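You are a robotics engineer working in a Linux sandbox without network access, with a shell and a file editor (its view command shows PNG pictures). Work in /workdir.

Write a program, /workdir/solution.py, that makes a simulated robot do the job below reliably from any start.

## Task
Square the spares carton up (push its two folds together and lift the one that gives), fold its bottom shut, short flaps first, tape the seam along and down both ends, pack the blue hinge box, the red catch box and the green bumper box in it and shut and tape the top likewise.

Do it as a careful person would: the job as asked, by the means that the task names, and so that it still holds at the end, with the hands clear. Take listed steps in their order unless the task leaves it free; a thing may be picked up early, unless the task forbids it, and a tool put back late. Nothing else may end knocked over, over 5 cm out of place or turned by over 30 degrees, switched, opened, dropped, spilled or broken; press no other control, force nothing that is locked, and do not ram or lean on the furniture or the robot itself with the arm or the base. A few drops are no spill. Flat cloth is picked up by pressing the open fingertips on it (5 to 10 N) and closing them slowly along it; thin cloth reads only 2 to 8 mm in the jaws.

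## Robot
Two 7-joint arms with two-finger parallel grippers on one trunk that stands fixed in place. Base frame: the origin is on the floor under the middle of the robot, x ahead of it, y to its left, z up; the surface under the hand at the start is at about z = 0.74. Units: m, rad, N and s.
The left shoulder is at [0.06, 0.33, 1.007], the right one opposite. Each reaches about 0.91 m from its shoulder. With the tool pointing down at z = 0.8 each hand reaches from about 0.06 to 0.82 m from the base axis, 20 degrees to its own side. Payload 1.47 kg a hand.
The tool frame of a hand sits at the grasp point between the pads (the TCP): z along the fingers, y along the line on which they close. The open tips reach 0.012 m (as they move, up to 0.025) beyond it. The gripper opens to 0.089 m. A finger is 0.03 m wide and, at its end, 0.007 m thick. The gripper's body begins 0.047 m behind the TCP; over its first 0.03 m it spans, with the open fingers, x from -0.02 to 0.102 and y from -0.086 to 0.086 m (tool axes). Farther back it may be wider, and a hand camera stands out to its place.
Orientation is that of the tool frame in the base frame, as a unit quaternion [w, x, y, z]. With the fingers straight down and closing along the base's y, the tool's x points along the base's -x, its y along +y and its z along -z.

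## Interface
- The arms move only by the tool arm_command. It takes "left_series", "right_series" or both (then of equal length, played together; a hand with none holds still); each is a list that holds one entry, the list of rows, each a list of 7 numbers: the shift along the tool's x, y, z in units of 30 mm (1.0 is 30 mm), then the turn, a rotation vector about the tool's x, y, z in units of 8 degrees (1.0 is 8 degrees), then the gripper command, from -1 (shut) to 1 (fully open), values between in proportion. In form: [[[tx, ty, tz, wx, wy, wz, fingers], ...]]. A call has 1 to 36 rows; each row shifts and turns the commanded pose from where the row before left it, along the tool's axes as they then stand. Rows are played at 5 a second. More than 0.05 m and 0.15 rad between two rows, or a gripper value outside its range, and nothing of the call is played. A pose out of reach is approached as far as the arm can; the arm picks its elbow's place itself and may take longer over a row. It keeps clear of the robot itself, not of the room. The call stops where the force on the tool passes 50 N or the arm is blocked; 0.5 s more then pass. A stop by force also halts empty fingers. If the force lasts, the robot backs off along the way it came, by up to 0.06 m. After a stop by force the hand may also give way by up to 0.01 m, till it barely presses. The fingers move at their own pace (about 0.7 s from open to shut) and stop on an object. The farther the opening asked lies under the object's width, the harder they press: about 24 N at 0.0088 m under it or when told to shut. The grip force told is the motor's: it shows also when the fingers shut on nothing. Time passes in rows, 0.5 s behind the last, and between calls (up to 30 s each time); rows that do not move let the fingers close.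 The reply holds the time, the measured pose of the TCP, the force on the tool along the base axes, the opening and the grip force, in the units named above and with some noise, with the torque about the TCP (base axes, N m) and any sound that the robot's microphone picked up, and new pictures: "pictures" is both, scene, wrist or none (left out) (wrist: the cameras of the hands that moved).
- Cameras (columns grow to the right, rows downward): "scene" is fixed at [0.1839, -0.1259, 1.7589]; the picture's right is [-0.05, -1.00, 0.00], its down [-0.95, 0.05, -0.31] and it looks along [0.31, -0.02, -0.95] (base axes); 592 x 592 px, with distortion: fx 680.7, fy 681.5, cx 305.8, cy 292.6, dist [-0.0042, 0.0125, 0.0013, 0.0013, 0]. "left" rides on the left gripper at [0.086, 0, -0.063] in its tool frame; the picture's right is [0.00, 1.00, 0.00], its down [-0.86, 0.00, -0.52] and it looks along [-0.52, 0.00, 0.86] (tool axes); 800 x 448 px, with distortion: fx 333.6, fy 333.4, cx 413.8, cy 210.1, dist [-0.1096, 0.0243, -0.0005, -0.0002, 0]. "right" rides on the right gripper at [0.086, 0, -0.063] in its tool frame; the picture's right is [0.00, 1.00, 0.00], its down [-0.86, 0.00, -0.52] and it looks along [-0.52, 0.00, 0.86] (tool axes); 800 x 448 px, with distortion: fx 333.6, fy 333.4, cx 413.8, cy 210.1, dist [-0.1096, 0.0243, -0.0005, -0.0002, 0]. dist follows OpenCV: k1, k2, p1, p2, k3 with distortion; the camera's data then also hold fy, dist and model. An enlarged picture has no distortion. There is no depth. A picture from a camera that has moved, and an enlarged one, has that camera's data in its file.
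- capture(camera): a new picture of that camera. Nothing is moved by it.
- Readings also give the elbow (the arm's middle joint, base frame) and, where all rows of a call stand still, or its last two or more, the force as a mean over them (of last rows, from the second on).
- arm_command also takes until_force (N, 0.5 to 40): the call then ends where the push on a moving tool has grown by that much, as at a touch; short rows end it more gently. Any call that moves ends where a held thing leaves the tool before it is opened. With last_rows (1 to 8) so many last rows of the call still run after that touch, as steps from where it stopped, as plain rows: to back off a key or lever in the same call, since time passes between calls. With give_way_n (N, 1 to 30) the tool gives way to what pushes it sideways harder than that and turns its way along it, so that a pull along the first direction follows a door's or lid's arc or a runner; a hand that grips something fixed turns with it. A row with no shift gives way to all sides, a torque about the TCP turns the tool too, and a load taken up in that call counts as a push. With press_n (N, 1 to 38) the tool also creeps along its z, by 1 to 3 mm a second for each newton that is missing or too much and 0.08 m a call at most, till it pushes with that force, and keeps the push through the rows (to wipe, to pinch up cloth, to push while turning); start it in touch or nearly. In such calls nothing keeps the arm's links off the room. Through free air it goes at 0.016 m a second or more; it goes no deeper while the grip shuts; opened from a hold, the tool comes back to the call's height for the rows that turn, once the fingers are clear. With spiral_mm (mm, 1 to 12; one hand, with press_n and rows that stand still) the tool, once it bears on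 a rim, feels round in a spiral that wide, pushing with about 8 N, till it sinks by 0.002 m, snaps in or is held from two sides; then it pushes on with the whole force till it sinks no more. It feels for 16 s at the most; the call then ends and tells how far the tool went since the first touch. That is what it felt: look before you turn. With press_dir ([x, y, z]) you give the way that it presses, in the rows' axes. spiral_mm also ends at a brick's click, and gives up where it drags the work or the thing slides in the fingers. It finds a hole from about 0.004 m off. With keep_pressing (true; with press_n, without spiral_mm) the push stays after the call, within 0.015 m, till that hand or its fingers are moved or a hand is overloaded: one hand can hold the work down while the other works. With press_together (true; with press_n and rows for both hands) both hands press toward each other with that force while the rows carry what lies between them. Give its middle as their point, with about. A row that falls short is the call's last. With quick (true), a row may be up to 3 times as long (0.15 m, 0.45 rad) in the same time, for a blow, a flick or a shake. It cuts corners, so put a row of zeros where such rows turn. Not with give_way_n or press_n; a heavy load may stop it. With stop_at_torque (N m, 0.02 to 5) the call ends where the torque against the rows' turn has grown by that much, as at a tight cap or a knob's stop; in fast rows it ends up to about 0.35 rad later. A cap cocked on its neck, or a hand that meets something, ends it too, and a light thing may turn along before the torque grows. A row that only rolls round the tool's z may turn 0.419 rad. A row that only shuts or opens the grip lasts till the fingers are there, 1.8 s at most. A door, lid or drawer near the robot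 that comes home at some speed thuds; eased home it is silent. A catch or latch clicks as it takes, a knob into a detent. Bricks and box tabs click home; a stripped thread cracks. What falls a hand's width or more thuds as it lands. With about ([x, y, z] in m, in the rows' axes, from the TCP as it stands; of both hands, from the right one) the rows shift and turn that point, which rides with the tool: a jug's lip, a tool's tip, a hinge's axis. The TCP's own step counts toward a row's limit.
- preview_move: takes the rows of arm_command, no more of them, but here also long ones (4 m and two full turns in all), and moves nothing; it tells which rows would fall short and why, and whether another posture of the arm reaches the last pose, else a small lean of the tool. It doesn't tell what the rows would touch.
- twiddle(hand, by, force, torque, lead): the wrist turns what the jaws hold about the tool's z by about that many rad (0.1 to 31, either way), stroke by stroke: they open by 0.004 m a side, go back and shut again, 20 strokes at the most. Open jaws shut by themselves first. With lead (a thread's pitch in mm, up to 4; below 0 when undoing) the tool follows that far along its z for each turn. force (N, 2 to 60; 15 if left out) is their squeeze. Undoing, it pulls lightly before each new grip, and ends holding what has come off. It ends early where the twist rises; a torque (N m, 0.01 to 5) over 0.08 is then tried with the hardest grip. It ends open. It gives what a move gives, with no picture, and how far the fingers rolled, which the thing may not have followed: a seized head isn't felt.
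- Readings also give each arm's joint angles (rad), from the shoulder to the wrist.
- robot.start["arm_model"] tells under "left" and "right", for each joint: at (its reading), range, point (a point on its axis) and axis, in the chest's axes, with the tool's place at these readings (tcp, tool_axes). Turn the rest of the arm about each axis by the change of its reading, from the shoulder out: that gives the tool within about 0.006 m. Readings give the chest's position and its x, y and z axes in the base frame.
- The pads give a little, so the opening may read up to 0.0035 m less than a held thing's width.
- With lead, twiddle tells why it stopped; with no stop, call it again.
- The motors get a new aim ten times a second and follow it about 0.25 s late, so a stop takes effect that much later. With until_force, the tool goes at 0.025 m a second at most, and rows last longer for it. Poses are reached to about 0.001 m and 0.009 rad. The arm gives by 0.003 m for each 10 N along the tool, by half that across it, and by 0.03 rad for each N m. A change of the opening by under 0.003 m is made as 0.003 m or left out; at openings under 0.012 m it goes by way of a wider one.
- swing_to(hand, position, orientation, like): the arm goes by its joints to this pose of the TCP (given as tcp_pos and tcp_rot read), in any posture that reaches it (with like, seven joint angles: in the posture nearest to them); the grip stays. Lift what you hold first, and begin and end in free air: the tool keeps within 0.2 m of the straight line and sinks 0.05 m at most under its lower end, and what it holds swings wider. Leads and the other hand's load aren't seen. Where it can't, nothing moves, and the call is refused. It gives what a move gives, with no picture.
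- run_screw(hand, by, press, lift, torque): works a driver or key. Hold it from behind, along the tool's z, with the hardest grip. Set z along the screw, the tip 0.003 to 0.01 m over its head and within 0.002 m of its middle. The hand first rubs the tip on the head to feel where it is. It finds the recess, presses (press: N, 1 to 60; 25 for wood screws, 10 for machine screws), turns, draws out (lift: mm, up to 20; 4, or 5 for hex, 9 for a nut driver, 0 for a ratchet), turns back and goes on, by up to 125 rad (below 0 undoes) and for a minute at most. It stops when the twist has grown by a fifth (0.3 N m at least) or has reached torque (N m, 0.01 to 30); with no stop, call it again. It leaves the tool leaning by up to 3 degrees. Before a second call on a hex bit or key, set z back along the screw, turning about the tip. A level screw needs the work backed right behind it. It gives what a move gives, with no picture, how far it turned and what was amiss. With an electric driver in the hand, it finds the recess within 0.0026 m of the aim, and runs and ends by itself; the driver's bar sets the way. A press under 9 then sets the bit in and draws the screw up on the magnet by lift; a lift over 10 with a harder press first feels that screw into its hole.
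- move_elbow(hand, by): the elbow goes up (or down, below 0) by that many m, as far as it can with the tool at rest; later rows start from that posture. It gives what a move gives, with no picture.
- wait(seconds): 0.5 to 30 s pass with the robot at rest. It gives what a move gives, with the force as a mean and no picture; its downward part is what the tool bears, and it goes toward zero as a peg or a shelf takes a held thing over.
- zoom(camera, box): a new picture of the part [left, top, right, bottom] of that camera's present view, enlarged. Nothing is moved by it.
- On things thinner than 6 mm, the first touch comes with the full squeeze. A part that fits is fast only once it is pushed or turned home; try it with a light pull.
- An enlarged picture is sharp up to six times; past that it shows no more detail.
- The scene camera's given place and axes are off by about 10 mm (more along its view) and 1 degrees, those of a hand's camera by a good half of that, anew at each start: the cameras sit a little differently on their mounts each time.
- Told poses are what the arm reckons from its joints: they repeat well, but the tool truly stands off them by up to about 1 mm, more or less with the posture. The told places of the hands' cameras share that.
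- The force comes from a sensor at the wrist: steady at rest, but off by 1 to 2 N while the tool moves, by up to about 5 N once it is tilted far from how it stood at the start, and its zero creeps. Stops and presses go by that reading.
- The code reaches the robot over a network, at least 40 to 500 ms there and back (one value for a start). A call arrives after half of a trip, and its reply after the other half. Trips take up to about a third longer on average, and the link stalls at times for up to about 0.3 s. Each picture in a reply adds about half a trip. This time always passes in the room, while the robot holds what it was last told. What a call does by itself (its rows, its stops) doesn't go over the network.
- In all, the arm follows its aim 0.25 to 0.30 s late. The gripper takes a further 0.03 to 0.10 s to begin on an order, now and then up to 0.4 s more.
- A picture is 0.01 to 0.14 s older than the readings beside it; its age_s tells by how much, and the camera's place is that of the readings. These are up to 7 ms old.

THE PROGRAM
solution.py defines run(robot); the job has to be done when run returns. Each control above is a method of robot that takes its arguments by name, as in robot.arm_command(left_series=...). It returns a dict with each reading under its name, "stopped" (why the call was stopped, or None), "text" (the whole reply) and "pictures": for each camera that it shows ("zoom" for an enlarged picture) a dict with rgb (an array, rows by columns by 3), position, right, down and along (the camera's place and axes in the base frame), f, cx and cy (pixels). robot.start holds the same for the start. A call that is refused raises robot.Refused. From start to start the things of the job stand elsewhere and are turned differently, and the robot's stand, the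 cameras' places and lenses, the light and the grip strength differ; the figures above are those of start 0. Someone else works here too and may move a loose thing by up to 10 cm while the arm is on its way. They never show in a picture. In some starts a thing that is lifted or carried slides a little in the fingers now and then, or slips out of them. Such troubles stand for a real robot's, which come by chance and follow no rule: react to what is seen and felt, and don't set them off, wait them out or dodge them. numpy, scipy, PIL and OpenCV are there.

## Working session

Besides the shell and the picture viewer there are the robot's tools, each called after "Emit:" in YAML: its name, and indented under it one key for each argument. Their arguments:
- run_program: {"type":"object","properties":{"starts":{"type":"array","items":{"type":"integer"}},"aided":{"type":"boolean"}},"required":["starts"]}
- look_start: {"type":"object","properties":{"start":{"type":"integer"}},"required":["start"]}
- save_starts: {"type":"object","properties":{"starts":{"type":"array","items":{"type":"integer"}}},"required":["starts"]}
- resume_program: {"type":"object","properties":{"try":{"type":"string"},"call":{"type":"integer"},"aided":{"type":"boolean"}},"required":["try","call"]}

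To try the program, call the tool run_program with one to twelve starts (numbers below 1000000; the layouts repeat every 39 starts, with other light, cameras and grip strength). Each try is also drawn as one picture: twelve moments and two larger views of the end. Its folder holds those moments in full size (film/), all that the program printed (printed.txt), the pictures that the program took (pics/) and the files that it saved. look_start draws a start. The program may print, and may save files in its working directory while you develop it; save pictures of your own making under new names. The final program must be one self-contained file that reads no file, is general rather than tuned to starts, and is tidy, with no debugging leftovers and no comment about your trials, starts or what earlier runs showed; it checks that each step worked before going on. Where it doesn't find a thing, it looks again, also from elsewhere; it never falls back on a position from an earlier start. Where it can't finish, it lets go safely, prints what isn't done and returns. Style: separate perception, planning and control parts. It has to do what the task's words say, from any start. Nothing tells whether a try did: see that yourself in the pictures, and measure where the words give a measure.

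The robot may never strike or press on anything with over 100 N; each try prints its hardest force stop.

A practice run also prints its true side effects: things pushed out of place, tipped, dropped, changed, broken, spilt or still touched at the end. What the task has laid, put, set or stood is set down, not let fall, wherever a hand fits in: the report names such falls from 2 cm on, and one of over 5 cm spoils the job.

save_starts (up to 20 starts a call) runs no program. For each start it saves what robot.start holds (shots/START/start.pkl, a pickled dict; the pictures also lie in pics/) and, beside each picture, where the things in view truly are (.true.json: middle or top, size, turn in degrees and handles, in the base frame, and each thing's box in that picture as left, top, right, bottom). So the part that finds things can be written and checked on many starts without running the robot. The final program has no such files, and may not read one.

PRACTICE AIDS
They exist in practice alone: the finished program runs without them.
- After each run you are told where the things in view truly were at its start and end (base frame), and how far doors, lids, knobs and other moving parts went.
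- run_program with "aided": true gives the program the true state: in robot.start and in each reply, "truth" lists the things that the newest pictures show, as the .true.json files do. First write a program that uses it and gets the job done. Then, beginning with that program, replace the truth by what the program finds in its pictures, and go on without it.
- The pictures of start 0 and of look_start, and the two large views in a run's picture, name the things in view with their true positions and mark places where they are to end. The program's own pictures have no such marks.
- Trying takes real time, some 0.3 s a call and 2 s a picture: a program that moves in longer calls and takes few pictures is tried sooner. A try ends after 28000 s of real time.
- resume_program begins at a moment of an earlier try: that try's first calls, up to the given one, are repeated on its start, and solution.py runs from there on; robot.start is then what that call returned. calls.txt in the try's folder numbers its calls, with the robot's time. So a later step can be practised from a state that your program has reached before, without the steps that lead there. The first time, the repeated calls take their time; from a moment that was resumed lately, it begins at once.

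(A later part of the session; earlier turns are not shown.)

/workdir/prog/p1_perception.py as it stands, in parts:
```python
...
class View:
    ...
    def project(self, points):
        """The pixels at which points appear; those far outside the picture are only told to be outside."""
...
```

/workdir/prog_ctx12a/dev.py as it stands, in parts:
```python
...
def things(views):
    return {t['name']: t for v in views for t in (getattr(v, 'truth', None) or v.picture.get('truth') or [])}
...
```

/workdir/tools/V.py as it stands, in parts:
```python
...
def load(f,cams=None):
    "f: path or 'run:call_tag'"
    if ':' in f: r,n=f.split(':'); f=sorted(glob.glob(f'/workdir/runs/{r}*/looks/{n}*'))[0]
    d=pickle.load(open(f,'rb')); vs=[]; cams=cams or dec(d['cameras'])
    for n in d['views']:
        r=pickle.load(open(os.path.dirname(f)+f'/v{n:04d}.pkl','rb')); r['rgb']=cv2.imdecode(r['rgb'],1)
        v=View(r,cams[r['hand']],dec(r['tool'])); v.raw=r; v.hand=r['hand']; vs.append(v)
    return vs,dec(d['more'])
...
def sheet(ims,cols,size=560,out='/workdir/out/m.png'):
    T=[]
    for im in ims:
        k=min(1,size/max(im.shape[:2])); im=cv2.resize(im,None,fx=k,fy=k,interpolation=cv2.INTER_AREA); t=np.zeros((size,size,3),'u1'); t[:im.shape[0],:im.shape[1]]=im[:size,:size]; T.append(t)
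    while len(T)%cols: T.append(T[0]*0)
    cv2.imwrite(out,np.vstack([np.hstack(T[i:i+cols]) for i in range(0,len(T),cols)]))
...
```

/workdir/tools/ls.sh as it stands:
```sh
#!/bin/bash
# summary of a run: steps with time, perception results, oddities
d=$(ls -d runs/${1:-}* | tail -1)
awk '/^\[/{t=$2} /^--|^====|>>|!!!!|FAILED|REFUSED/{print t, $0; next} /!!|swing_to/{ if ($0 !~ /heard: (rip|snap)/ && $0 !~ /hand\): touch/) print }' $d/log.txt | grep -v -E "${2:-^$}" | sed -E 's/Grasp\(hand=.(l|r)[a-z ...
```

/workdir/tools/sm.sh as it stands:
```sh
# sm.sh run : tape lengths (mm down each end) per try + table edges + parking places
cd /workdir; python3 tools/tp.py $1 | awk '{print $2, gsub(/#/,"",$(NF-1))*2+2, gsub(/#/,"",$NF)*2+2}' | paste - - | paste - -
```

Emit:
run_program:
  starts: [224,204,205,206,207,208,209,210]
  aided: true

```text
start 224: the program ran to its end; ended at 1187 s after 464 calls; force stops 0; side effects: none; picture: runs/094_start224/film.png
truly, at the start (base frame, m): blue hinge box middle [0.907, 0.241, 0.758], turned 82.0 degrees; spares carton inside top [0.63, 0.2, 0.813], turned -175.0 degrees; red catch box middle [0.841, 0.023, 0.759], turned -176.0 degrees; green bumper box middle [0.864, -0.097, 0.754], turned -96.0 degrees; spares carton back bottom flap middle [0.487, 0.23, 0.751], turned to 0.0 degrees (shut 90.0, open 0.0); spares carton right bottom flap middle [0.458, 0.224, 0.744], turned to -0.0 degrees (shut 90.0, open 0.0); spares carton back wall middle [0.495, 0.144, 0.751], turned to 178.0 degrees (shut 90.0, open 0.0); spares carton right wall middle [0.465, 0.141, 0.744], turned to 2.0 degrees (shut 90.0, open 0.0); spares carton back top flap middle [0.502, 0.058, 0.751], turned to 0.0 degrees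 (shut 90.0, open 0.0); spares carton right top flap middle [0.472, 0.059, 0.744], turned to -0.0 degrees (shut 90.0, open 0.0); spares carton front bottom flap middle [0.627, 0.242, 0.742], turned to 0.0 degrees (shut 90.0, open 0.0); spares carton left bottom flap middle [0.657, 0.241, 0.748], turned to 0.0 degrees (shut 90.0, open 0.0); spares carton left wall middle [0.664, 0.159, 0.748], turned to 2.0 degrees (shut 90.0, open 0.0); spares carton front top flap middle [0.642, 0.07, 0.742], turned to 0.0 degrees (shut 90.0, open 0.0); spares carton left top flap middle [0.671, 0.076, 0.748], turned to 0.0 degrees (shut 90.0, open 0.0); red tape gun middle [0.649, -0.399, 0.769], turned -3.0 degrees
truly, at the end (base frame, m): spares carton middle [0.491, -0.223, 0.792], turned -128.0 degrees; spares carton right top flap middle [0.393, -0.232, 0.839], turned to 90.0 degrees (shut 90.0, open 0.0); spares carton right wall middle [0.371, -0.26, 0.792], turned to 89.0 degrees (shut 90.0, open 0.0); spares carton front top flap middle [0.463, -0.201, 0.843], turned to 90.3 degrees (shut 90.0, open 0.0); spares carton back top flap middle [0.404, -0.158, 0.843], turned to 90.3 degrees (shut 90.0, open 0.0); spares carton left top flap middle [0.475, -0.128, 0.839], turned to 90.0 degrees (shut 90.0, open 0.0); spares carton back wall middle [0.376, -0.136, 0.792], turned to 91.0 degrees (shut 90.0, open 0.0); red tape gun middle [0.651, -0.405, 0.769], turned -4.0 degrees; spares carton left wall middle [0.496, -0.099, 0.792], turned to 89.0 degrees (shut 90.0, open 0.0)
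truly, parts that move: spares carton back bottom flap turns from 90 (shut) to 0 (open) degrees: 0 at the start, 0 to 90.4 on the way, 90.1 at the end; spares carton right bottom flap turns from 90 (shut) to 0 (open) degrees: -0 at the start, -0 to 150.1 on the way, 89.7 at the end; spares carton back wall turns from 90 (shut) to 0 (open) degrees: 178 at the start, 45 to 178 on the way, 91 at the end; spares carton right wall turns from 90 (shut) to 0 (open) degrees: 2 at the start, 2 to 135 on the way, 89 at the end; spares carton back top flap turns from 90 (shut) to 0 (open) degrees: 0 at the start, -86.7 to 90.3 on the way, 90.3 at the end; spares carton right top flap turns from 90 (shut) to 0 (open) degrees: -0 at the start, -0.2 to 138.5 on the way, 90 at the end; spares carton front bottom flap turns from 90 (shut) to 0 (open) degrees: 0 at the start, -0.1 to 90.4 on the way, 90 at the end; spares carton left bottom flap turns from 90 (shut) to 0 (open) degrees: 0 at the start, 0 to 145 on the way, 89.7 at the end
finished @464

start 204: the program ran to its end; ended at 1336 s after 573 calls; force stops 0; side effects: none; picture: runs/094_start204/film.png
truly, at the start (base frame, m): spares carton middle [0.493, -0.142, 0.742], turned -103.0 degrees; blue hinge box middle [0.655, -0.009, 0.758], turned 171.0 degrees; spares carton inside top [0.449, -0.132, 0.813], turned -103.0 degrees; red catch box middle [0.554, 0.226, 0.759], turned 161.0 degrees; green bumper box middle [0.719, -0.149, 0.754], turned -158.0 degrees; spares carton back top flap middle [0.547, -0.298, 0.751], turned to 0.0 degrees (shut 90.0, open 0.0); spares carton back wall middle [0.462, -0.279, 0.751], turned to 178.0 degrees (shut 90.0, open 0.0); red tape gun middle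 [0.519, -0.529, 0.769], turned 12.0 degrees; spares carton front top flap middle [0.577, -0.161, 0.742], turned to 0.0 degrees (shut 90.0, open 0.0); spares carton left top flap middle [0.58, -0.131, 0.748], turned to 0.0 degrees (shut 90.0, open 0.0); spares carton back bottom flap middle [0.378, -0.26, 0.751], turned to 0.0 degrees (shut 90.0, open 0.0); spares carton left wall middle [0.5, -0.113, 0.748], turned to 2.0 degrees (shut 90.0, open 0.0); spares carton left bottom flap middle [0.419, -0.095, 0.748], turned to 0.0 degrees (shut 90.0, open 0.0); spares carton front bottom flap middle [0.409, -0.123, 0.742], turned to 0.0 degrees (shut 90.0, open 0.0); leaflet middle [0.906, -0.177, 0.873], turned -90.0 degrees
truly, at the end (base frame, m): spares carton middle [0.5, -0.221, 0.792], turned -127.0 degrees; green bumper box middle [0.437, -0.178, 0.758], turned 142.0 degrees; spares carton right top flap middle [0.402, -0.23, 0.839], turned to 90.0 degrees (shut 90.0, open 0.0); spares carton right wall middle [0.38, -0.259, 0.792], turned to 89.0 degrees (shut 90.0, open 0.0); spares carton front top flap middle [0.472, -0.199, 0.843], turned to 90.3 degrees (shut 90.0, open 0.0); spares carton back top flap middle [0.413, -0.157, 0.843], turned to 90.3 degrees (shut 90.0, open 0.0); red tape gun middle [0.528, -0.561, 0.769], turned 18.0 degrees; spares carton right bottom flap middle [0.401, -0.23, 0.745], turned to 89.7 degrees (shut 90.0, open 0.0); spares carton left top flap middle [0.483, -0.126, 0.839], turned to 90.0 degrees (shut 90.0, open 0.0); spares carton back wall middle [0.384, -0.135, 0.792], turned to 91.0 degrees (shut 90.0, open 0.0); spares carton front bottom flap middle [0.472, -0.199, 0.742], turned to 90.0 degrees (shut 90.0, open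 0.0); spares carton left wall middle [0.504, -0.097, 0.792], turned to 88.9 degrees (shut 90.0, open 0.0)
truly, parts that move: spares carton back top flap turns from 90 (shut) to 0 (open) degrees: 0 at the start, -87.1 to 90.3 on the way, 90.3 at the end; spares carton back wall turns from 90 (shut) to 0 (open) degrees: 178 at the start, 45 to 178 on the way, 91 at the end; spares carton front top flap turns from 90 (shut) to 0 (open) degrees: 0 at the start, -87.3 to 90.3 on the way, 90.3 at the end; spares carton left top flap turns from 90 (shut) to 0 (open) degrees: 0 at the start, 0 to 140.9 on the way, 90 at the end; spares carton back bottom flap turns from 90 (shut) to 0 (open) degrees: 0 at the start, 0 to 90.4 on the way, 90 at the end; spares carton left wall turns from 90 (shut) to 0 (open) degrees: 2 at the start, 2 to 135 on the way, 88.9 at the end; spares carton left bottom flap turns from 90 (shut) to 0 (open) degrees: 0 at the start, 0 to 151.9 on the way, 89.7 at the end; spares carton front bottom flap turns from 90 (shut) to 0 (open) degrees: 0 at the start, 0 to 90.3 on the way, 90 at the end
retry @376 a hand lost what it held | seal>pick_gun>move
retry @423 a hand lost what it held | seal>tape>travel
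finished @573

start 205: the program ran to its end; ended at 965 s after 389 calls; force stops 0; side effects: none; picture: runs/094_start205/film.png
truly, at the start (base frame, m): blue hinge box middle [0.642, 0.021, 0.758], turned 95.0 degrees; spares carton inside top [0.568, -0.163, 0.813], turned -102.0 degrees; red catch box middle [0.722, 0.211, 0.759], turned -50.0 degrees; green bumper box middle [0.748, 0.106, 0.754], turned -43.0 degrees; spares carton front bottom flap middle [0.527, -0.154, 0.742], turned to 0.0 degrees (shut 90.0, open 0.0); spares carton left bottom flap middle [0.537, -0.125, 0.748], turned to 0.0 degrees (shut 90.0, open 0.0); spares carton back bottom flap middle [0.499, -0.291, 0.751], turned to 0.0 degrees (shut 90.0, open 0.0); spares carton right bottom flap middle [0.497, -0.321, 0.744], turned to -0.0 degrees (shut 90.0, open 0.0); spares carton left wall middle [0.618, -0.142, 0.748], turned to 2.0 degrees (shut 90.0, open 0.0); spares carton back wall middle [0.583, -0.309, 0.751], turned to 178.0 degrees (shut 90.0, open 0.0); spares carton right wall middle [0.577, -0.338, 0.744], turned to 2.0 degrees (shut 90.0, open 0.0); spares carton left top flap middle [0.699, -0.159, 0.748], turned to 0.0 degrees (shut 90.0, open 0.0); spares carton front top flap middle [0.696, -0.189, 0.742], turned to 0.0 degrees (shut 90.0, open 0.0); spares carton back top flap middle [0.668, -0.326, 0.751], turned to 0.0 degrees (shut 90.0, open 0.0); spares carton right top flap middle [0.658, -0.355, 0.744], turned to -0.0 degrees (shut 90.0, open 0.0)
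truly, at the end (base frame, m): spares carton middle [0.512, -0.234, 0.792], turned -128.0 degrees; spares carton right top flap middle [0.414, -0.244, 0.839], turned to 89.8 degrees (shut 90.0, open 0.0); spares carton right wall middle [0.392, -0.272, 0.792], turned to 89.0 degrees (shut 90.0, open 0.0); spares carton front top flap middle [0.484, -0.213, 0.843], turned to 90.0 degrees (shut 90.0, open 0.0); spares carton back top flap middle [0.425, -0.17, 0.843], turned to 90.1 degrees (shut 90.0, open 0.0); spares carton left top flap middle [0.495, -0.139, 0.839], turned to 89.8 degrees (shut 90.0, open 0.0); spares carton back wall middle [0.397, -0.148, 0.792], turned to 91.0 degrees (shut 90.0, open 0.0); red tape gun middle [0.61, -0.581, 0.769], turned 32.0 degrees; spares carton left wall middle [0.517, -0.111, 0.792], turned to 89.0 degrees (shut 90.0, open 0.0)
truly, parts that move: spares carton front bottom flap turns from 90 (shut) to 0 (open) degrees: 0 at the start, 0 to 90.3 on the way, 90 at the end; spares carton left bottom flap turns from 90 (shut) to 0 (open) degrees: 0 at the start, 0 to 147.1 on the way, 89.7 at the end; spares carton back bottom flap turns from 90 (shut) to 0 (open) degrees: 0 at the start, 0 to 90.3 on the way, 90 at the end; spares carton right bottom flap turns from 90 (shut) to 0 (open) degrees: -0 at the start, -0 to 145.1 on the way, 89.7 at the end; spares carton left wall turns from 90 (shut) to 0 (open) degrees: 2 at the start, 2 to 134.5 on the way, 89 at the end; spares carton back wall turns from 90 (shut) to 0 (open) degrees: 178 at the start, 45.5 to 178 on the way, 91 at the end; spares carton right wall turns from 90 (shut) to 0 (open) degrees: 2 at the start, 2 to 134.5 on the way, 89 at the end; spares carton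 left top flap turns from 90 (shut) to 0 (open) degrees: 0 at the start, 0 to 140.9 on the way, 89.8 at the end
finished @389

start 206: the program ran to its end; ended at 1009 s after 428 calls; force stops 0; side effects: none; picture: runs/094_start206/film.png
truly, at the start (base frame, m): spares carton middle [0.593, -0.067, 0.742], turned -88.0 degrees; blue hinge box middle [0.654, 0.103, 0.758], turned -27.0 degrees; spares carton inside top [0.549, -0.069, 0.813], turned -88.0 degrees; red catch box middle [0.796, 0.136, 0.759], turned 10.0 degrees; green bumper box middle [0.719, 0.22, 0.754], turned -153.0 degrees; spares carton back bottom flap middle [0.512, -0.21, 0.751], turned to 0.0 degrees (shut 90.0, open 0.0); spares carton front bottom flap middle [0.507, -0.07, 0.742], turned to 0.0 degrees (shut 90.0, open 0.0); spares carton left bottom flap middle [0.51, -0.04, 0.748], turned to 0.0 degrees (shut 90.0, open 0.0); spares carton left wall middle [0.592, -0.037, 0.748], turned to 2.0 degrees (shut 90.0, open 0.0); spares carton back wall middle [0.598, -0.207, 0.751], turned to 178.0 degrees (shut 90.0, open 0.0); spares carton left top flap middle [0.675, -0.034, 0.748], turned to 0.0 degrees (shut 90.0, open 0.0)
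truly, at the end (base frame, m): spares carton middle [0.512, -0.236, 0.792], turned -128.0 degrees; spares carton right top flap middle [0.414, -0.245, 0.839], turned to 90.0 degrees (shut 90.0, open 0.0); spares carton right wall middle [0.392, -0.273, 0.792], turned to 89.0 degrees (shut 90.0, open 0.0); spares carton front top flap middle [0.484, -0.214, 0.843], turned to 90.2 degrees (shut 90.0, open 0.0); spares carton back top flap middle [0.425, -0.171, 0.843], turned to 90.3 degrees (shut 90.0, open 0.0); red tape gun middle [0.581, -0.487, 0.769], turned 27.0 degrees; spares carton left top flap middle [0.496, -0.141, 0.839], turned to 90.0 degrees (shut 90.0, open 0.0); spares carton back wall middle [0.397, -0.15, 0.792], turned to 91.0 degrees (shut 90.0, open 0.0); spares carton left wall middle [0.517, -0.112, 0.792], turned to 89.0 degrees (shut 90.0, open 0.0)
truly, parts that move: spares carton back bottom flap turns from 90 (shut) to 0 (open) degrees: 0 at the start, 0 to 90.4 on the way, 90 at the end; spares carton front bottom flap turns from 90 (shut) to 0 (open) degrees: 0 at the start, 0 to 90.4 on the way, 90 at the end; spares carton left bottom flap turns from 90 (shut) to 0 (open) degrees: 0 at the start, 0 to 142.5 on the way, 89.7 at the end; spares carton left wall turns from 90 (shut) to 0 (open) degrees: 2 at the start, 2 to 135 on the way, 89 at the end; spares carton back wall turns from 90 (shut) to 0 (open) degrees: 178 at the start, 45 to 178 on the way, 91 at the end; spares carton left top flap turns from 90 (shut) to 0 (open) degrees: 0 at the start, 0 to 140.9 on the way, 90 at the end; spares carton back top flap turns from 90 (shut) to 0 (open) degrees: 0 at the start, -87.9 to 90.3 on the way, 90.3 at the end; spares carton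 front top flap turns from 90 (shut) to 0 (open) degrees: 0 at the start, -87.9 to 90.3 on the way, 90.2 at the end
finished @428

start 207: the program ran to its end; ended at 1940 s after 997 calls; force stops 0; side effects: none; picture: runs/094_start207/film.png
truly, at the start (base frame, m): spares carton middle [0.638, -0.049, 0.742], turned -82.0 degrees; blue hinge box middle [0.47, 0.202, 0.758], turned -88.0 degrees; spares carton inside top [0.594, -0.055, 0.813], turned -82.0 degrees; red catch box middle [0.684, 0.197, 0.759], turned -43.0 degrees; green bumper box middle [0.56, 0.114, 0.754], turned 95.0 degrees; spares carton back bottom flap middle [0.573, -0.2, 0.751], turned to 0.0 degrees (shut 90.0, open 0.0); spares carton front bottom flap middle [0.553, -0.061, 0.742], turned to 0.0 degrees (shut 90.0, open 0.0); spares carton left bottom flap middle [0.552, -0.031, 0.748], turned to 0.0 degrees (shut 90.0, open 0.0); spares carton back wall middle [0.658, -0.187, 0.751], turned to 178.0 degrees (shut 90.0, open 0.0); spares carton left wall middle [0.634, -0.019, 0.748], turned to 2.0 degrees (shut 90.0, open 0.0); spares carton back top flap middle [0.744, -0.174, 0.751], turned to 0.0 degrees (shut 90.0, open 0.0); spares carton front top flap middle [0.723, -0.036, 0.742], turned to 0.0 degrees (shut 90.0, open 0.0); spares carton left top flap middle [0.715, -0.007, 0.748], turned to 0.0 degrees (shut 90.0, open 0.0)
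truly, at the end (base frame, m): spares carton middle [0.432, -0.044, 0.861], turned -100.0 degrees; blue hinge box middle [0.471, 0.319, 0.758], turned 100.0 degrees; spares carton inside top [0.503, -0.057, 0.906], turned -100.0 degrees; red catch box middle [0.709, 0.319, 0.759], turned 10.0 degrees; green bumper box middle [0.587, 0.319, 0.754], turned 100.0 degrees; spares carton left bottom flap middle [0.513, 0.005, 0.908], turned to 90.0 degrees (shut 90.0, open 0.0); spares carton left wall middle [0.521, 0.04, 0.861], turned to 87.3 degrees (shut 90.0, open 0.0); spares carton front bottom flap middle [0.467, -0.051, 0.912], turned to 90.3 degrees (shut 90.0, open 0.0); spares carton right wall middle [0.484, -0.16, 0.861], turned to 87.3 degrees (shut 90.0, open 0.0); spares carton right bottom flap middle [0.492, -0.125, 0.908], turned to 90.0 degrees (shut 90.0, open 0.0); spares carton back bottom flap middle [0.537, -0.07, 0.912], turned to 90.1 degrees (shut 90.0, open 0.0); spares carton left top flap middle [0.521, 0.04, 0.779], turned to 0.0 degrees (shut 90.0, open 0.0); spares carton right top flap middle [0.484, -0.16, 0.779], turned to -0.0 degrees (shut 90.0, open 0.0); spares carton back wall middle [0.573, -0.076, 0.861], turned to 92.7 degrees (shut 90.0, open 0.0); red tape gun middle [0.544, -0.711, 0.781], turned 80.0 degrees; spares carton front top flap middle [0.433, -0.044, 0.775], turned to 0.8 degrees (shut 90.0, open 0.0)
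truly, parts that move: spares carton back bottom flap turns from 90 (shut) to 0 (open) degrees: 0 at the start, 0 to 90.3 on the way, 90.1 at the end; spares carton front bottom flap turns from 90 (shut) to 0 (open) degrees: 0 at the start, 0 to 90.3 on the way, 90.3 at the end; spares carton left bottom flap turns from 90 (shut) to 0 (open) degrees: 0 at the start, 0 to 147.5 on the way, 90 at the end; spares carton back wall turns from 90 (shut) to 0 (open) degrees: 178 at the start, 45 to 178 on the way, 92.7 at the end; spares carton left wall turns from 90 (shut) to 0 (open) degrees: 2 at the start, 2 to 135 on the way, 87.3 at the end; spares carton back top flap turns from 90 (shut) to 0 (open) degrees: 0 at the start, -0.4 to 5.4 on the way, 0.8 at the end; spares carton front top flap turns from 90 (shut) to 0 (open) degrees: 0 at the start, -2.3 to 1.4 on the way, 0.8 at the end; spares carton left top flap turns from 90 (shut) to 0 (open) degrees: 0 at the start, 0 to 0 on the way, 0 at the end
retry @207 a hand lost what it held | seal>return_gun>travel
retry @465 a hand found nothing to push on | seal>return_gun>lead_gun_home>pull>push
retry @547 a hand found nothing to push on | seal>return_gun>lead_gun_home>pull>push
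retry @683 a hand found nothing to push on | seal>return_gun>lead_gun_home>pull>push
retry @825 a hand found nothing to push on | seal>return_gun>lead_gun_home>pull>push
retry @972 the tape gun was nowhere to be seen | seal>return_gun>see_gun>search
FAILED Failure('the tape gun was nowhere to be seen') seal>return_gun>see_gun>search

start 208: the program ran to its end; ended at 1027 s after 427 calls; force stops 0; side effects: none; picture: runs/094_start208/film.png
truly, at the start (base frame, m): blue hinge box middle [0.665, 0.044, 0.758], turned -25.0 degrees; spares carton inside top [0.627, -0.129, 0.813], turned -113.0 degrees; red catch box middle [0.606, 0.169, 0.759], turned -28.0 degrees; green bumper box middle [0.793, 0.053, 0.754], turned -27.0 degrees; spares carton back bottom flap middle [0.535, -0.242, 0.751], turned to 0.0 degrees (shut 90.0, open 0.0); spares carton right bottom flap middle [0.527, -0.271, 0.744], turned to -0.0 degrees (shut 90.0, open 0.0); spares carton front bottom flap middle [0.589, -0.112, 0.742], turned to 0.0 degrees (shut 90.0, open 0.0); spares carton left bottom flap middle [0.604, -0.086, 0.748], turned to 0.0 degrees (shut 90.0, open 0.0); spares carton back wall middle [0.614, -0.275, 0.751], turned to 178.0 degrees (shut 90.0, open 0.0); spares carton right wall middle [0.603, -0.303, 0.744], turned to 2.0 degrees (shut 90.0, open 0.0); spares carton left wall middle [0.68, -0.118, 0.748], turned to 2.0 degrees (shut 90.0, open 0.0); spares carton back top flap middle [0.694, -0.308, 0.751], turned to 0.0 degrees (shut 90.0, open 0.0); spares carton right top flap middle [0.679, -0.335, 0.744], turned to -0.0 degrees (shut 90.0, open 0.0); spares carton front top flap middle [0.748, -0.179, 0.742], turned to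 0.0 degrees (shut 90.0, open 0.0); spares carton left top flap middle [0.756, -0.15, 0.748], turned to 0.0 degrees (shut 90.0, open 0.0)
truly, at the end (base frame, m): spares carton middle [0.513, -0.232, 0.792], turned -128.0 degrees; spares carton right top flap middle [0.414, -0.241, 0.839], turned to 90.0 degrees (shut 90.0, open 0.0); spares carton right wall middle [0.393, -0.269, 0.792], turned to 89.0 degrees (shut 90.0, open 0.0); spares carton front top flap middle [0.485, -0.21, 0.843], turned to 90.3 degrees (shut 90.0, open 0.0); spares carton back top flap middle [0.426, -0.168, 0.843], turned to 90.3 degrees (shut 90.0, open 0.0); spares carton left top flap middle [0.496, -0.137, 0.839], turned to 90.0 degrees (shut 90.0, open 0.0); spares carton back wall middle [0.398, -0.146, 0.792], turned to 91.0 degrees (shut 90.0, open 0.0); spares carton left wall middle [0.517, -0.108, 0.792], turned to 89.0 degrees (shut 90.0, open 0.0)
truly, parts that move: spares carton back bottom flap turns from 90 (shut) to 0 (open) degrees: 0 at the start, 0 to 90.4 on the way, 90 at the end; spares carton right bottom flap turns from 90 (shut) to 0 (open) degrees: -0 at the start, -0 to 149.8 on the way, 89.7 at the end; spares carton front bottom flap turns from 90 (shut) to 0 (open) degrees: 0 at the start, 0 to 90.3 on the way, 90 at the end; spares carton left bottom flap turns from 90 (shut) to 0 (open) degrees: 0 at the start, 0 to 145.5 on the way, 89.7 at the end; spares carton back wall turns from 90 (shut) to 0 (open) degrees: 178 at the start, 45 to 178 on the way, 91 at the end; spares carton right wall turns from 90 (shut) to 0 (open) degrees: 2 at the start, 2 to 135 on the way, 89 at the end; spares carton left wall turns from 90 (shut) to 0 (open) degrees: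 2 at the start, 2 to 135 on the way, 89 at the end; spares carton back top flap turns from 90 (shut) to 0 (open) degrees: 0 at the start, -87.5 to 90.3 on the way, 90.3 at the end
finished @427

start 209: the program ran to its end; ended at 987 s after 429 calls; force stops 0; side effects: none; picture: runs/094_start209/film.png
truly, at the start (base frame, m): blue hinge box middle [0.53, 0.201, 0.758], turned 134.0 degrees; spares carton inside top [0.602, -0.095, 0.813], turned -156.0 degrees; red catch box middle [0.607, 0.047, 0.759], turned -87.0 degrees; green bumper box middle [0.777, -0.013, 0.754], turned -101.0 degrees; spares carton back wall middle [0.492, -0.192, 0.751], turned to 178.0 degrees (shut 90.0, open 0.0); spares carton right wall middle [0.464, -0.204, 0.744], turned to 2.0 degrees (shut 90.0, open 0.0); spares carton back bottom flap middle [0.458, -0.113, 0.751], turned to 0.0 degrees (shut 90.0, open 0.0); spares carton right bottom flap middle [0.431, -0.128, 0.744], turned to -0.0 degrees (shut 90.0, open 0.0); spares carton right top flap middle [0.497, -0.279, 0.744], turned to -0.0 degrees (shut 90.0, open 0.0); spares carton back top flap middle [0.526, -0.271, 0.751], turned to 0.0 degrees (shut 90.0, open 0.0); spares carton front bottom flap middle [0.586, -0.057, 0.742], turned to 0.0 degrees (shut 90.0, open 0.0); spares carton left bottom flap middle [0.615, -0.048, 0.748], turned to 0.0 degrees (shut 90.0, open 0.0); spares carton left wall middle [0.648, -0.124, 0.748], turned to 2.0 degrees (shut 90.0, open 0.0); spares carton front top flap middle [0.655, -0.215, 0.742], turned to 0.0 degrees (shut 90.0, open 0.0); spares carton left top flap middle [0.681, -0.2, 0.748], turned to 0.0 degrees (shut 90.0, open 0.0)
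truly, at the end (base frame, m): spares carton middle [0.511, -0.239, 0.792], turned -128.0 degrees; spares carton right top flap middle [0.412, -0.247, 0.839], turned to 90.0 degrees (shut 90.0, open 0.0); spares carton right wall middle [0.39, -0.275, 0.792], turned to 89.0 degrees (shut 90.0, open 0.0); spares carton front top flap middle [0.483, -0.217, 0.843], turned to 90.3 degrees (shut 90.0, open 0.0); spares carton back top flap middle [0.425, -0.174, 0.843], turned to 90.3 degrees (shut 90.0, open 0.0); spares carton left top flap middle [0.495, -0.144, 0.839], turned to 90.0 degrees (shut 90.0, open 0.0); spares carton back wall middle [0.397, -0.151, 0.792], turned to 91.0 degrees (shut 90.0, open 0.0); red tape gun middle [0.587, -0.561, 0.769], turned 12.0 degrees; spares carton left wall middle [0.517, -0.115, 0.792], turned to 89.0 degrees (shut 90.0, open 0.0)
truly, parts that move: spares carton back wall turns from 90 (shut) to 0 (open) degrees: 178 at the start, 45 to 178 on the way, 91 at the end; spares carton right wall turns from 90 (shut) to 0 (open) degrees: 2 at the start, 2 to 135 on the way, 89 at the end; spares carton back bottom flap turns from 90 (shut) to 0 (open) degrees: 0 at the start, 0 to 90.4 on the way, 90 at the end; spares carton right bottom flap turns from 90 (shut) to 0 (open) degrees: -0 at the start, -0 to 152.1 on the way, 89.7 at the end; spares carton right top flap turns from 90 (shut) to 0 (open) degrees: -0 at the start, -0.1 to 138.6 on the way, 90 at the end; spares carton back top flap turns from 90 (shut) to 0 (open) degrees: 0 at the start, -88 to 90.3 on the way, 90.3 at the end; spares carton front bottom flap turns from 90 (shut) to 0 (open) degrees: 0 at the start, -0.1 to 90.3 on the way, 90 at the end; spares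 carton left bottom flap turns from 90 (shut) to 0 (open) degrees: 0 at the start, 0 to 144.2 on the way, 89.7 at the end
finished @429

start 210: the program ran to its end; ended at 1018 s after 394 calls; force stops 0; side effects: none; picture: runs/094_start210/film.png
truly, at the start (base frame, m): spares carton middle [0.598, -0.128, 0.742], turned -89.0 degrees; blue hinge box middle [0.485, 0.123, 0.758], turned 172.0 degrees; spares carton inside top [0.553, -0.129, 0.813], turned -89.0 degrees; red catch box middle [0.688, 0.21, 0.759], turned -3.0 degrees; green bumper box middle [0.736, 0.077, 0.754], turned -48.0 degrees; spares carton back wall middle [0.601, -0.268, 0.751], turned to 178.0 degrees (shut 90.0, open 0.0); spares carton back bottom flap middle [0.515, -0.27, 0.751], turned to 0.0 degrees (shut 90.0, open 0.0); spares carton back top flap middle [0.688, -0.266, 0.751], turned to 0.0 degrees (shut 90.0, open 0.0); spares carton front bottom flap middle [0.512, -0.13, 0.742], turned to 0.0 degrees (shut 90.0, open 0.0); spares carton left bottom flap middle [0.515, -0.1, 0.748], turned to 0.0 degrees (shut 90.0, open 0.0); spares carton left wall middle [0.597, -0.098, 0.748], turned to 2.0 degrees (shut 90.0, open 0.0); spares carton front top flap middle [0.684, -0.126, 0.742], turned to 0.0 degrees (shut 90.0, open 0.0); spares carton left top flap middle [0.68, -0.096, 0.748], turned to 0.0 degrees (shut 90.0, open 0.0); red tape gun middle [0.812, -0.54, 0.769], turned 8.0 degrees
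truly, at the end (base frame, m): spares carton middle [0.513, -0.235, 0.792], turned -128.0 degrees; spares carton right top flap middle [0.415, -0.244, 0.839], turned to 90.0 degrees (shut 90.0, open 0.0); spares carton right wall middle [0.394, -0.273, 0.792], turned to 89.0 degrees (shut 90.0, open 0.0); spares carton front top flap middle [0.485, -0.213, 0.843], turned to 90.3 degrees (shut 90.0, open 0.0); spares carton back top flap middle [0.426, -0.171, 0.843], turned to 90.3 degrees (shut 90.0, open 0.0); spares carton left top flap middle [0.496, -0.14, 0.839], turned to 90.0 degrees (shut 90.0, open 0.0); spares carton back wall middle [0.398, -0.149, 0.792], turned to 91.0 degrees (shut 90.0, open 0.0); spares carton left wall middle [0.518, -0.111, 0.792], turned to 89.0 degrees (shut 90.0, open 0.0)
truly, parts that move: spares carton back wall turns from 90 (shut) to 0 (open) degrees: 178 at the start, 45 to 178 on the way, 91 at the end; spares carton back bottom flap turns from 90 (shut) to 0 (open) degrees: 0 at the start, 0 to 90.3 on the way, 90 at the end; spares carton back top flap turns from 90 (shut) to 0 (open) degrees: 0 at the start, -89.3 to 90.3 on the way, 90.3 at the end; spares carton front bottom flap turns from 90 (shut) to 0 (open) degrees: 0 at the start, 0 to 90.3 on the way, 90 at the end; spares carton left bottom flap turns from 90 (shut) to 0 (open) degrees: 0 at the start, 0 to 146.8 on the way, 89.7 at the end; spares carton left wall turns from 90 (shut) to 0 (open) degrees: 2 at the start, 2 to 135 on the way, 89 at the end; spares carton front top flap turns from 90 (shut) to 0 (open) degrees: 0 at the start, -88.9 to 90.3 on the way, 90.3 at the end; spares carton left top flap turns from 90 (shut) to 0 (open) degrees: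 0 at the start, 0 to 140.9 on the way, 90 at the end
finished @394
```

```bash
cd /workdir; sh tools/sm.sh 094; sh tools/ls.sh 094_start207 "find_box|swing_to|find_carton" | awk '/lost what/{f=1} f' | head -70 | cut -c1-170
```

```text
bottom 64 64	upright 98 98	bottom 64 64	upright 98 98
bottom 64 60	upright 98 98	bottom 64 62	upright 98 98
bottom 64 62	upright 98 98	bottom 64 60	upright 98 98
bottom 62 62	upright 98 98	
483s !!!! RETRY Failure('a hand lost what it held') seal>return_gun>travel
483s -- let_go @208
486s -- return_gun @209
499s   >> find_gun[2] gun (0.7041,0.2931,0.7690) h-105.9 s=0.23 ERR (142.1,785.1) h-147.9 roller up 1.9s
504s   >> find_gun[2] gun (0.7018,0.2876,0.7690) h-84.3 s=0.24 ERR (139.8,779.6) h-126.3 roller up 2.0s
509s   >> find_gun[2] gun (0.5762,-0.4839,0.7883) h42.4 roller up s=0.36 ERR (14.2,8.1) h0.4  2.1s
516s   >> find_gun[1] gun (0.4327,-0.6122,0.7905) h-138.7 roller up s=0.16 ERR (-129.3,-120.2) h179.3  1.0s
520s   >> find_gun[1] gun (0.7041,0.2929,0.7690) h-106.8 s=0.23 ERR (142.1,784.9) h-148.8 roller up 1.1s
523s   >> find_gun[1] gun (0.6978,0.2881,0.7690) h-78.3 s=0.17 ERR (135.8,780.1) h-120.3 roller up 0.7s
527s   >> find_gun[1] gun (0.5762,-0.4835,0.7884) h42.5 roller up s=0.36 ERR (14.2,8.5) h0.5  0.7s
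527s -- lead_gun_home @232
532s -- carry bottom up (0.5000,-0.0600) h-102.0 a90.0 (85,87,86,90,2,1,3,1) [0.26179939 0.26179939] @235
[243] 557s x15 |l F(-1.4,-0.3,0.0) e(17,12,7) r(-0.2,0.3,-5.6) |r F(0.7,0.4,0.1) e(34,-0,7) r(0.2,-0.6,-5.9) !! stopped in row 11 (right hand): the held thing left the to
576s   >> find_gun[1] gun (0.4332,-0.6119,0.7903) h-138.7 roller up s=0.16 ERR (-128.8,-119.9) h179.3  0.9s
580s   >> find_gun[1] gun (0.7032,0.2933,0.7690) h-104.9 s=0.24 ERR (141.2,785.3) h-146.9 roller up 0.9s
583s   >> find_gun[1] gun (0.7168,0.2895,0.7690) h-109.1 s=0.16 ERR (154.8,781.5) h-151.1 roller up 0.7s
587s   >> find_gun[1] gun (0.5766,-0.4839,0.7884) h42.4 roller up s=0.35 ERR (14.6,8.1) h0.4  0.7s
587s -- lead_gun_home @260
587s -- lead_gun right @260
607s -- pull right pose (0.6013,-0.4422,0.8634) z(0.170,-0.035,-0.985) pose (0.5775,-0.5903,0.8634) z(0.170,-0.035,-0.985) @267
628s   >> find_gun[1] gun (0.5579,-0.6278,0.7891) h46.6 roller up s=0.26 ERR (16.9,13.2) h3.6  0.8s
632s   >> find_gun[1] gun (0.5467,-0.6453,0.7856) h41.6 roller up s=0.35 ERR (5.7,-4.3) h-1.4  0.8s
635s   >> find_gun[1] gun (0.7173,0.2886,0.7690) h-110.4 s=0.20 0.8s
639s   >> find_gun[1] gun (0.3887,-0.7008,0.7900) h-177.7 roller up s=0.33 0.9s
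644s   >> find_gun[1] gun (0.5718,-0.6243,0.7885) h41.8 roller up s=0.33 ERR (30.8,16.7) h-1.2  0.8s
649s   >> find_gun[1] gun (0.5466,-0.6453,0.7854) h41.7 roller up s=0.34 ERR (5.6,-4.3) h-1.3  0.9s
652s   >> find_gun[1] gun (0.7181,0.2885,0.7690) h-111.3 s=0.16 0.9s
656s   >> find_gun[1] gun (0.3948,-0.7383,0.7864) h-162.8 roller down s=0.36 0.9s
660s   >> find_gun[1] gun (0.5572,-0.6315,0.7888) h43.4 roller up s=0.28 ERR (16.2,9.5) h0.4  0.8s
665s   >> find_gun[1] gun (0.5473,-0.6460,0.7855) h41.1 roller up s=0.34 ERR (6.3,-5.0) h-1.9  0.9s
668s   >> find_gun[1] gun (0.7176,0.2906,0.7690) h-110.1 s=0.16 0.8s
672s   >> find_gun[1] gun (0.3953,-0.7385,0.7864) h-162.8 roller down s=0.36 1.1s
672s -- lead_gun_home @306
672s -- lead_gun right @306
687s -- pull right pose (0.3632,-0.7356,0.8595) z(0.104,-0.139,-0.985) pose (0.4652,-0.6256,0.8595) z(0.104,-0.139,-0.985) @311
724s -- seal bottom up @334
724s -- return_gun @334
750s   >> find_gun[2] gun (0.5469,-0.6451,0.7855) h41.8 roller up s=0.34 2.1s
755s   >> find_gun[2] gun (0.7173,0.2934,0.7690) h-110.6 s=0.20 1.7s
760s   >> find_gun[2] gun (0.3950,-0.7400,0.7865) h-162.1 roller down s=0.38 2.0s
769s   >> find_gun[1] gun (0.5578,-0.6326,0.7887) h43.1 roller up s=0.29 ERR (16.8,8.4) h0.1  1.0s
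774s   >> find_gun[1] gun (0.5461,-0.6442,0.7855) h42.3 roller up s=0.35 ERR (5.1,-3.2) h-0.7  0.9s
777s   >> find_gun[1] gun (0.7050,0.2859,0.7690) h-91.1 s=0.19 0.8s
781s   >> find_gun[1] gun (0.3908,-0.7022,0.7893) h-177.3 roller up s=0.31 0.9s
786s   >> find_gun[1] gun (0.5708,-0.6387,0.7858) h37.0 roller down s=0.29 ERR (29.8,2.3) h-6.0 roller up 0.9s
791s   >> find_gun[1] gun (0.5465,-0.6449,0.7854) h41.9 roller up s=0.36 ERR (5.5,-3.9) h-1.1  0.9s
794s   >> find_gun[1] gun (0.7146,0.2884,0.7690) h-106.3 s=0.18 0.8s
798s   >> find_gun[1] gun (0.3897,-0.7001,0.7897) h-178.1 roller up s=0.29 1.0s
798s -- lead_gun_home @367
798s -- pull right pose (0.5703,-0.6074,0.8575) z(0.153,-0.083,-0.985) pose (0.5984,-0.4601,0.8575) z(0.153,-0.083,-0.985) @367
822s   >> find_gun[1] gun (0.4230,-0.7793,0.7865) h-140.9 roller down s=0.55 ERR (-123.0,-126.3) h171.1 roller up 0.8s
826s   >> find_gun[1] gun (0.5531,-0.6537,0.7874) h46.6 roller up s=0.32 ERR (7.1,-0.7) h-1.4  1.0s
829s   >> find_gun[1] gun (0.7048,0.2919,0.7690) h-91.4 s=0.16 0.9s
833s   >> find_gun[1] gun (0.5605,-0.6508,0.7880) h42.6 roller up s=0.35 0.8s
838s   >> find_gun[1] gun (0.4213,-0.7697,0.7860) h-148.5 roller down s=0.31 ERR (-124.7,-116.7) h163.5 roller up 0.8s
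843s   >> find_gun[1] gun (0.5581,-0.6564,0.7879) h41.8 roller up s=0.27 ERR (12.1,-3.4) h-6.2  0.9s
846s   >> find_gun[1] gun (0.7044,0.2928,0.7690) h-90.3 s=0.16 0.9s
850s   >> find_gun[1] gun (0.4012,-0.7281,0.7889) h-172.0 roller up s=0.34 1.1s
855s   >> find_gun[1] gun (0.4211,-0.7698,0.7860) h-148.4 roller down s=0.35 ERR (-124.9,-116.8) h163.6 roller up 0.9s
860s   >> find_gun[1] gun (0.5531,-0.6532,0.7874) h46.9 roller up s=0.30 ERR (7.1,-0.2) h-1.1  0.9s
863s   >> find_gun[1] gun (0.7194,0.2880,0.7690) h-113.0 s=0.15 0.9s
867s   >> find_gun[1] gun (0.4001,-0.7247,0.7891) h-174.0 roller up s=0.32 0.9s
872s   >> find_gun[1] gun (0.4214,-0.7699,0.7860) h-148.4 roller down s=0.34 ERR (-124.6,-116.9) h163.6 roller up 0.9s
877s   >> find_gun[1] gun (0.5520,-0.6569,0.7864) h46.0 roller up s=0.33 ERR (6.0,-3.9) h-2.0  0.8s
880s   >> find_gun[1] gun (0.7176,0.2892,0.7690) h-110.5 s=0.18 0.9s
884s   >> find_gun[1] gun (0.4012,-0.7307,0.7889) h-170.9 roller up s=0.36 1.1s
890s   >> find_gun[1] gun (0.4215,-0.7701,0.7860) h-148.2 roller down s=0.36 ERR (-124.5,-117.1) h163.8 roller up 0.9s
895s   >> find_gun[1] gun (0.7034,0.2932,0.7690) h-104.9 s=0.33 ERR (157.4,946.2) h-152.9 roller up 0.9s
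902s   >> find_gun[1] gun (0.7169,0.2923,0.7690) h-110.5 s=0.20 1.0s
906s   >> find_gun[1] gun (0.4001,-0.7249,0.7890) h-173.0 roller up s=0.30 0.9s
```

```bash
cd /workdir; cat tools/V.py; ls runs/094_start207/looks | grep find_gun | sed -n '8,22p' | tr '\n' ' '
```

```text
# offline perception test helpers
exec(open('/workdir/tools/P.py').read())
import time,sys,os
def f3(v, n=3): return '(' + ','.join(('%.' + str(n) + 'f') % x for x in v) + ')'
_d=open('/workdir/prog/dev.py').read()
exec(_d[_d.index('def show('):_d.index('class Spy')]+_d[_d.index('def things('):_d.index('SPY = None')]+_d[_d.index('def enc('):_d.index('def keep(')]+_d[_d.index('def diff('):_d.index('def watched(')])
from scipy.optimize import least_squares
log=print
def load(f,cams=None):
    "f: path or 'run:call_tag'"
    if ':' in f: r,n=f.split(':'); f=sorted(glob.glob(f'/workdir/runs/{r}*/looks/{n}*'))[0]
    d=pickle.load(open(f,'rb')); vs=[]; cams=cams or dec(d['cameras'])
    for n in d['views']:
        r=pickle.load(open(os.path.dirname(f)+f'/v{n:04d}.pkl','rb')); r['rgb']=cv2.imdecode(r['rgb'],1)
        v=View(r,cams[r['hand']],dec(r['tool'])); v.raw=r; v.hand=r['hand']; vs.append(v)
    return vs,dec(d['more'])
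def draw(v,thing,colour,scale=2,pad=25):
    im=cv2.resize(v.raw['rgb'][...,::-1].copy(),None,fx=scale,fy=scale,interpolation=cv2.INTER_CUBIC)
    im=(255*(im/255.)**.7).astype('u1')
    c=Contour(v,thing.blocks()); s=c.support(colour)
    for p,k in zip(c.pixels,s): cv2.circle(im,tuple(((p+.5)*scale*16-8).astype(int)),16,(0,int(255*k),int(255*(1-k))),-1,cv2.LINE_AA,4)
    if len(c.pixels)==0: return im
    lo=np.maximum(c.pixels.min(0)-pad,0).astype(int)*scale; hi=(c.pixels.max(0)+pad).astype(int)*scale
    return im[lo[1]:hi[1],lo[0]:hi[0]]
def sheet(ims,cols,size=560,out='/workdir/out/m.png'):
    T=[]
    for im in ims:
        k=min(1,size/max(im.shape[:2])); im=cv2.resize(im,None,fx=k,fy=k,interpolation=cv2.INTER_AREA); t=np.zeros((size,size,3),'u1'); t[:im.shape[0],:im.shape[1]]=im[:size,:size]; T.append(t)
    while len(T)%cols: T.append(T[0]*0)
    cv2.imwrite(out,np.vstack([np.hstack(T[i:i+cols]) for i in range(0,len(T),cols)]))
def err(c,t): 
    d=np.c_[t.along,t.across][:2].T@(c.xy-t.xy)*1000
    return f"d{f3(d,1)} h{math.degrees(wrap(c.heading-t.heading)):.1f} a{math.degrees(c.corner-t.corner):.1f}/{math.degrees(t.corner):.0f} fl{f3(np.degrees(c.flaps-t.flaps)[:4],0)}"
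0189_find_gun_hold_61.pkl 0206_find_gun_hold_63.pkl 0216_find_gun_69.pkl 0219_find_gun_72.pkl 0222_find_gun_75.pkl 0225_find_gun_77.pkl 0228_find_gun_79.pkl 0230_find_gun_81.pkl 0232_find_gun_83.pkl 0253_find_gun_91.pkl 0256_find_gun_93.pkl 0258_find_gun_95.pkl 0260_find_gun_97.pkl 0279_find_gun_99.pkl 0282_find_gun_101.pkl 
```

```bash
cd /workdir; cat > /tmp/g.py <<'E'
exec(open('/workdir/tools/V.py').read())
ims=[]
for n in ('0225_find_gun','0232_find_gun','0279_find_gun','0282_find_gun'):
    vs,m=load('094_start207:'+n); v=vs[-1]
    t=[t for k,t in things(vs).items() if 'gun' in k]; print(n,t)
    c=np.array(t[0]['centre']); p=v.project(c).astype(int)
    im=v.raw['rgb'][...,::-1]; im=(255*(im/255.)**.7).astype('u1')
    im=cv2.copyMakeBorder(im,200,200,200,200,0)[p[1]+20:p[1]+380,p[0]+20:p[0]+380]
    ims.append(cv2.resize(im,(560,560),interpolation=cv2.INTER_CUBIC))
sheet(ims,2)
E
python3 /tmp/g.py; grep -B8 -A1 "RETRY" runs/094_start207/log.txt | head -12 | cut -c1-200
```

```text
0225_find_gun [{'name': 'red tape gun', 'centre': [0.562, -0.492, 0.789], 'size': [0.307, 0.125, 0.058], 'yaw': 42.0, 'tilt': 90, 'foot_top_z': [0.676, 0.903], 'handles': [[0.493, -0.555, 0.772]]}]
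0232_find_gun [{'name': 'red tape gun', 'centre': [0.562, -0.492, 0.789], 'size': [0.307, 0.125, 0.058], 'yaw': 42.0, 'tilt': 90, 'foot_top_z': [0.676, 0.903], 'handles': [[0.493, -0.555, 0.772]]}]
0279_find_gun [{'name': 'red tape gun', 'centre': [0.541, -0.641, 0.789], 'size': [0.307, 0.125, 0.058], 'yaw': 43.0, 'tilt': 90, 'foot_top_z': [0.676, 0.903], 'handles': [[0.473, -0.705, 0.772]]}]
0282_find_gun [{'name': 'red tape gun', 'centre': [0.541, -0.641, 0.789], 'size': [0.307, 0.125, 0.058], 'yaw': 43.0, 'tilt': 90, 'foot_top_z': [0.676, 0.903], 'handles': [[0.473, -0.705, 0.772]]}]
[201] 470s x2 |l F(-1.8,-0.4,19.8) |r F(3.0,-0.7,-2.5) e(1,1,1) r(-0.1,-1.1,-0.2) g22.1/28 !! heard: snap
[202] 473s x11 |l F(-1.6,-1.0,19.9) |r F(-0.0,-0.1,-3.8) e(-1,1,1) g22.1/28
[203] 475s x6 |l F(-1.6,-0.5,19.9) |r F(-0.3,-0.3,-3.6) e(-1,1,-0) g22.1/27
[204] 477s x6 |l F(0.0,0.5,0.0)
-- return_gun @204
[205] 478s x4 |r F(-0.3,-0.5,-3.5) g22.1/28
  >> find_gun_hold[1] pose (-0.0650,-0.0170,0.0053) z(0.764,0.000,-0.645) s=0.92 ERR (-3.3,-0.4,2.6) r(-0.0,-0.1,0.0) 0.3s
[207] 483s x20 |r F(-0.4,-0.0,0.1) e(-0,1,2) !! heard: thud stopped in row 19 (right hand): the held thing left the tool
!!!! RETRY Failure('a hand lost what it held') seal>return_gun>travel
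   snap frbf=90 lebf=90 ribf=90 babf=90 lew=87 riw=87 baw=93 frtf=1 letf=0 ritf=-0
--
[458] 965s x4 |r F(-0.2,0.2,0.3)
```

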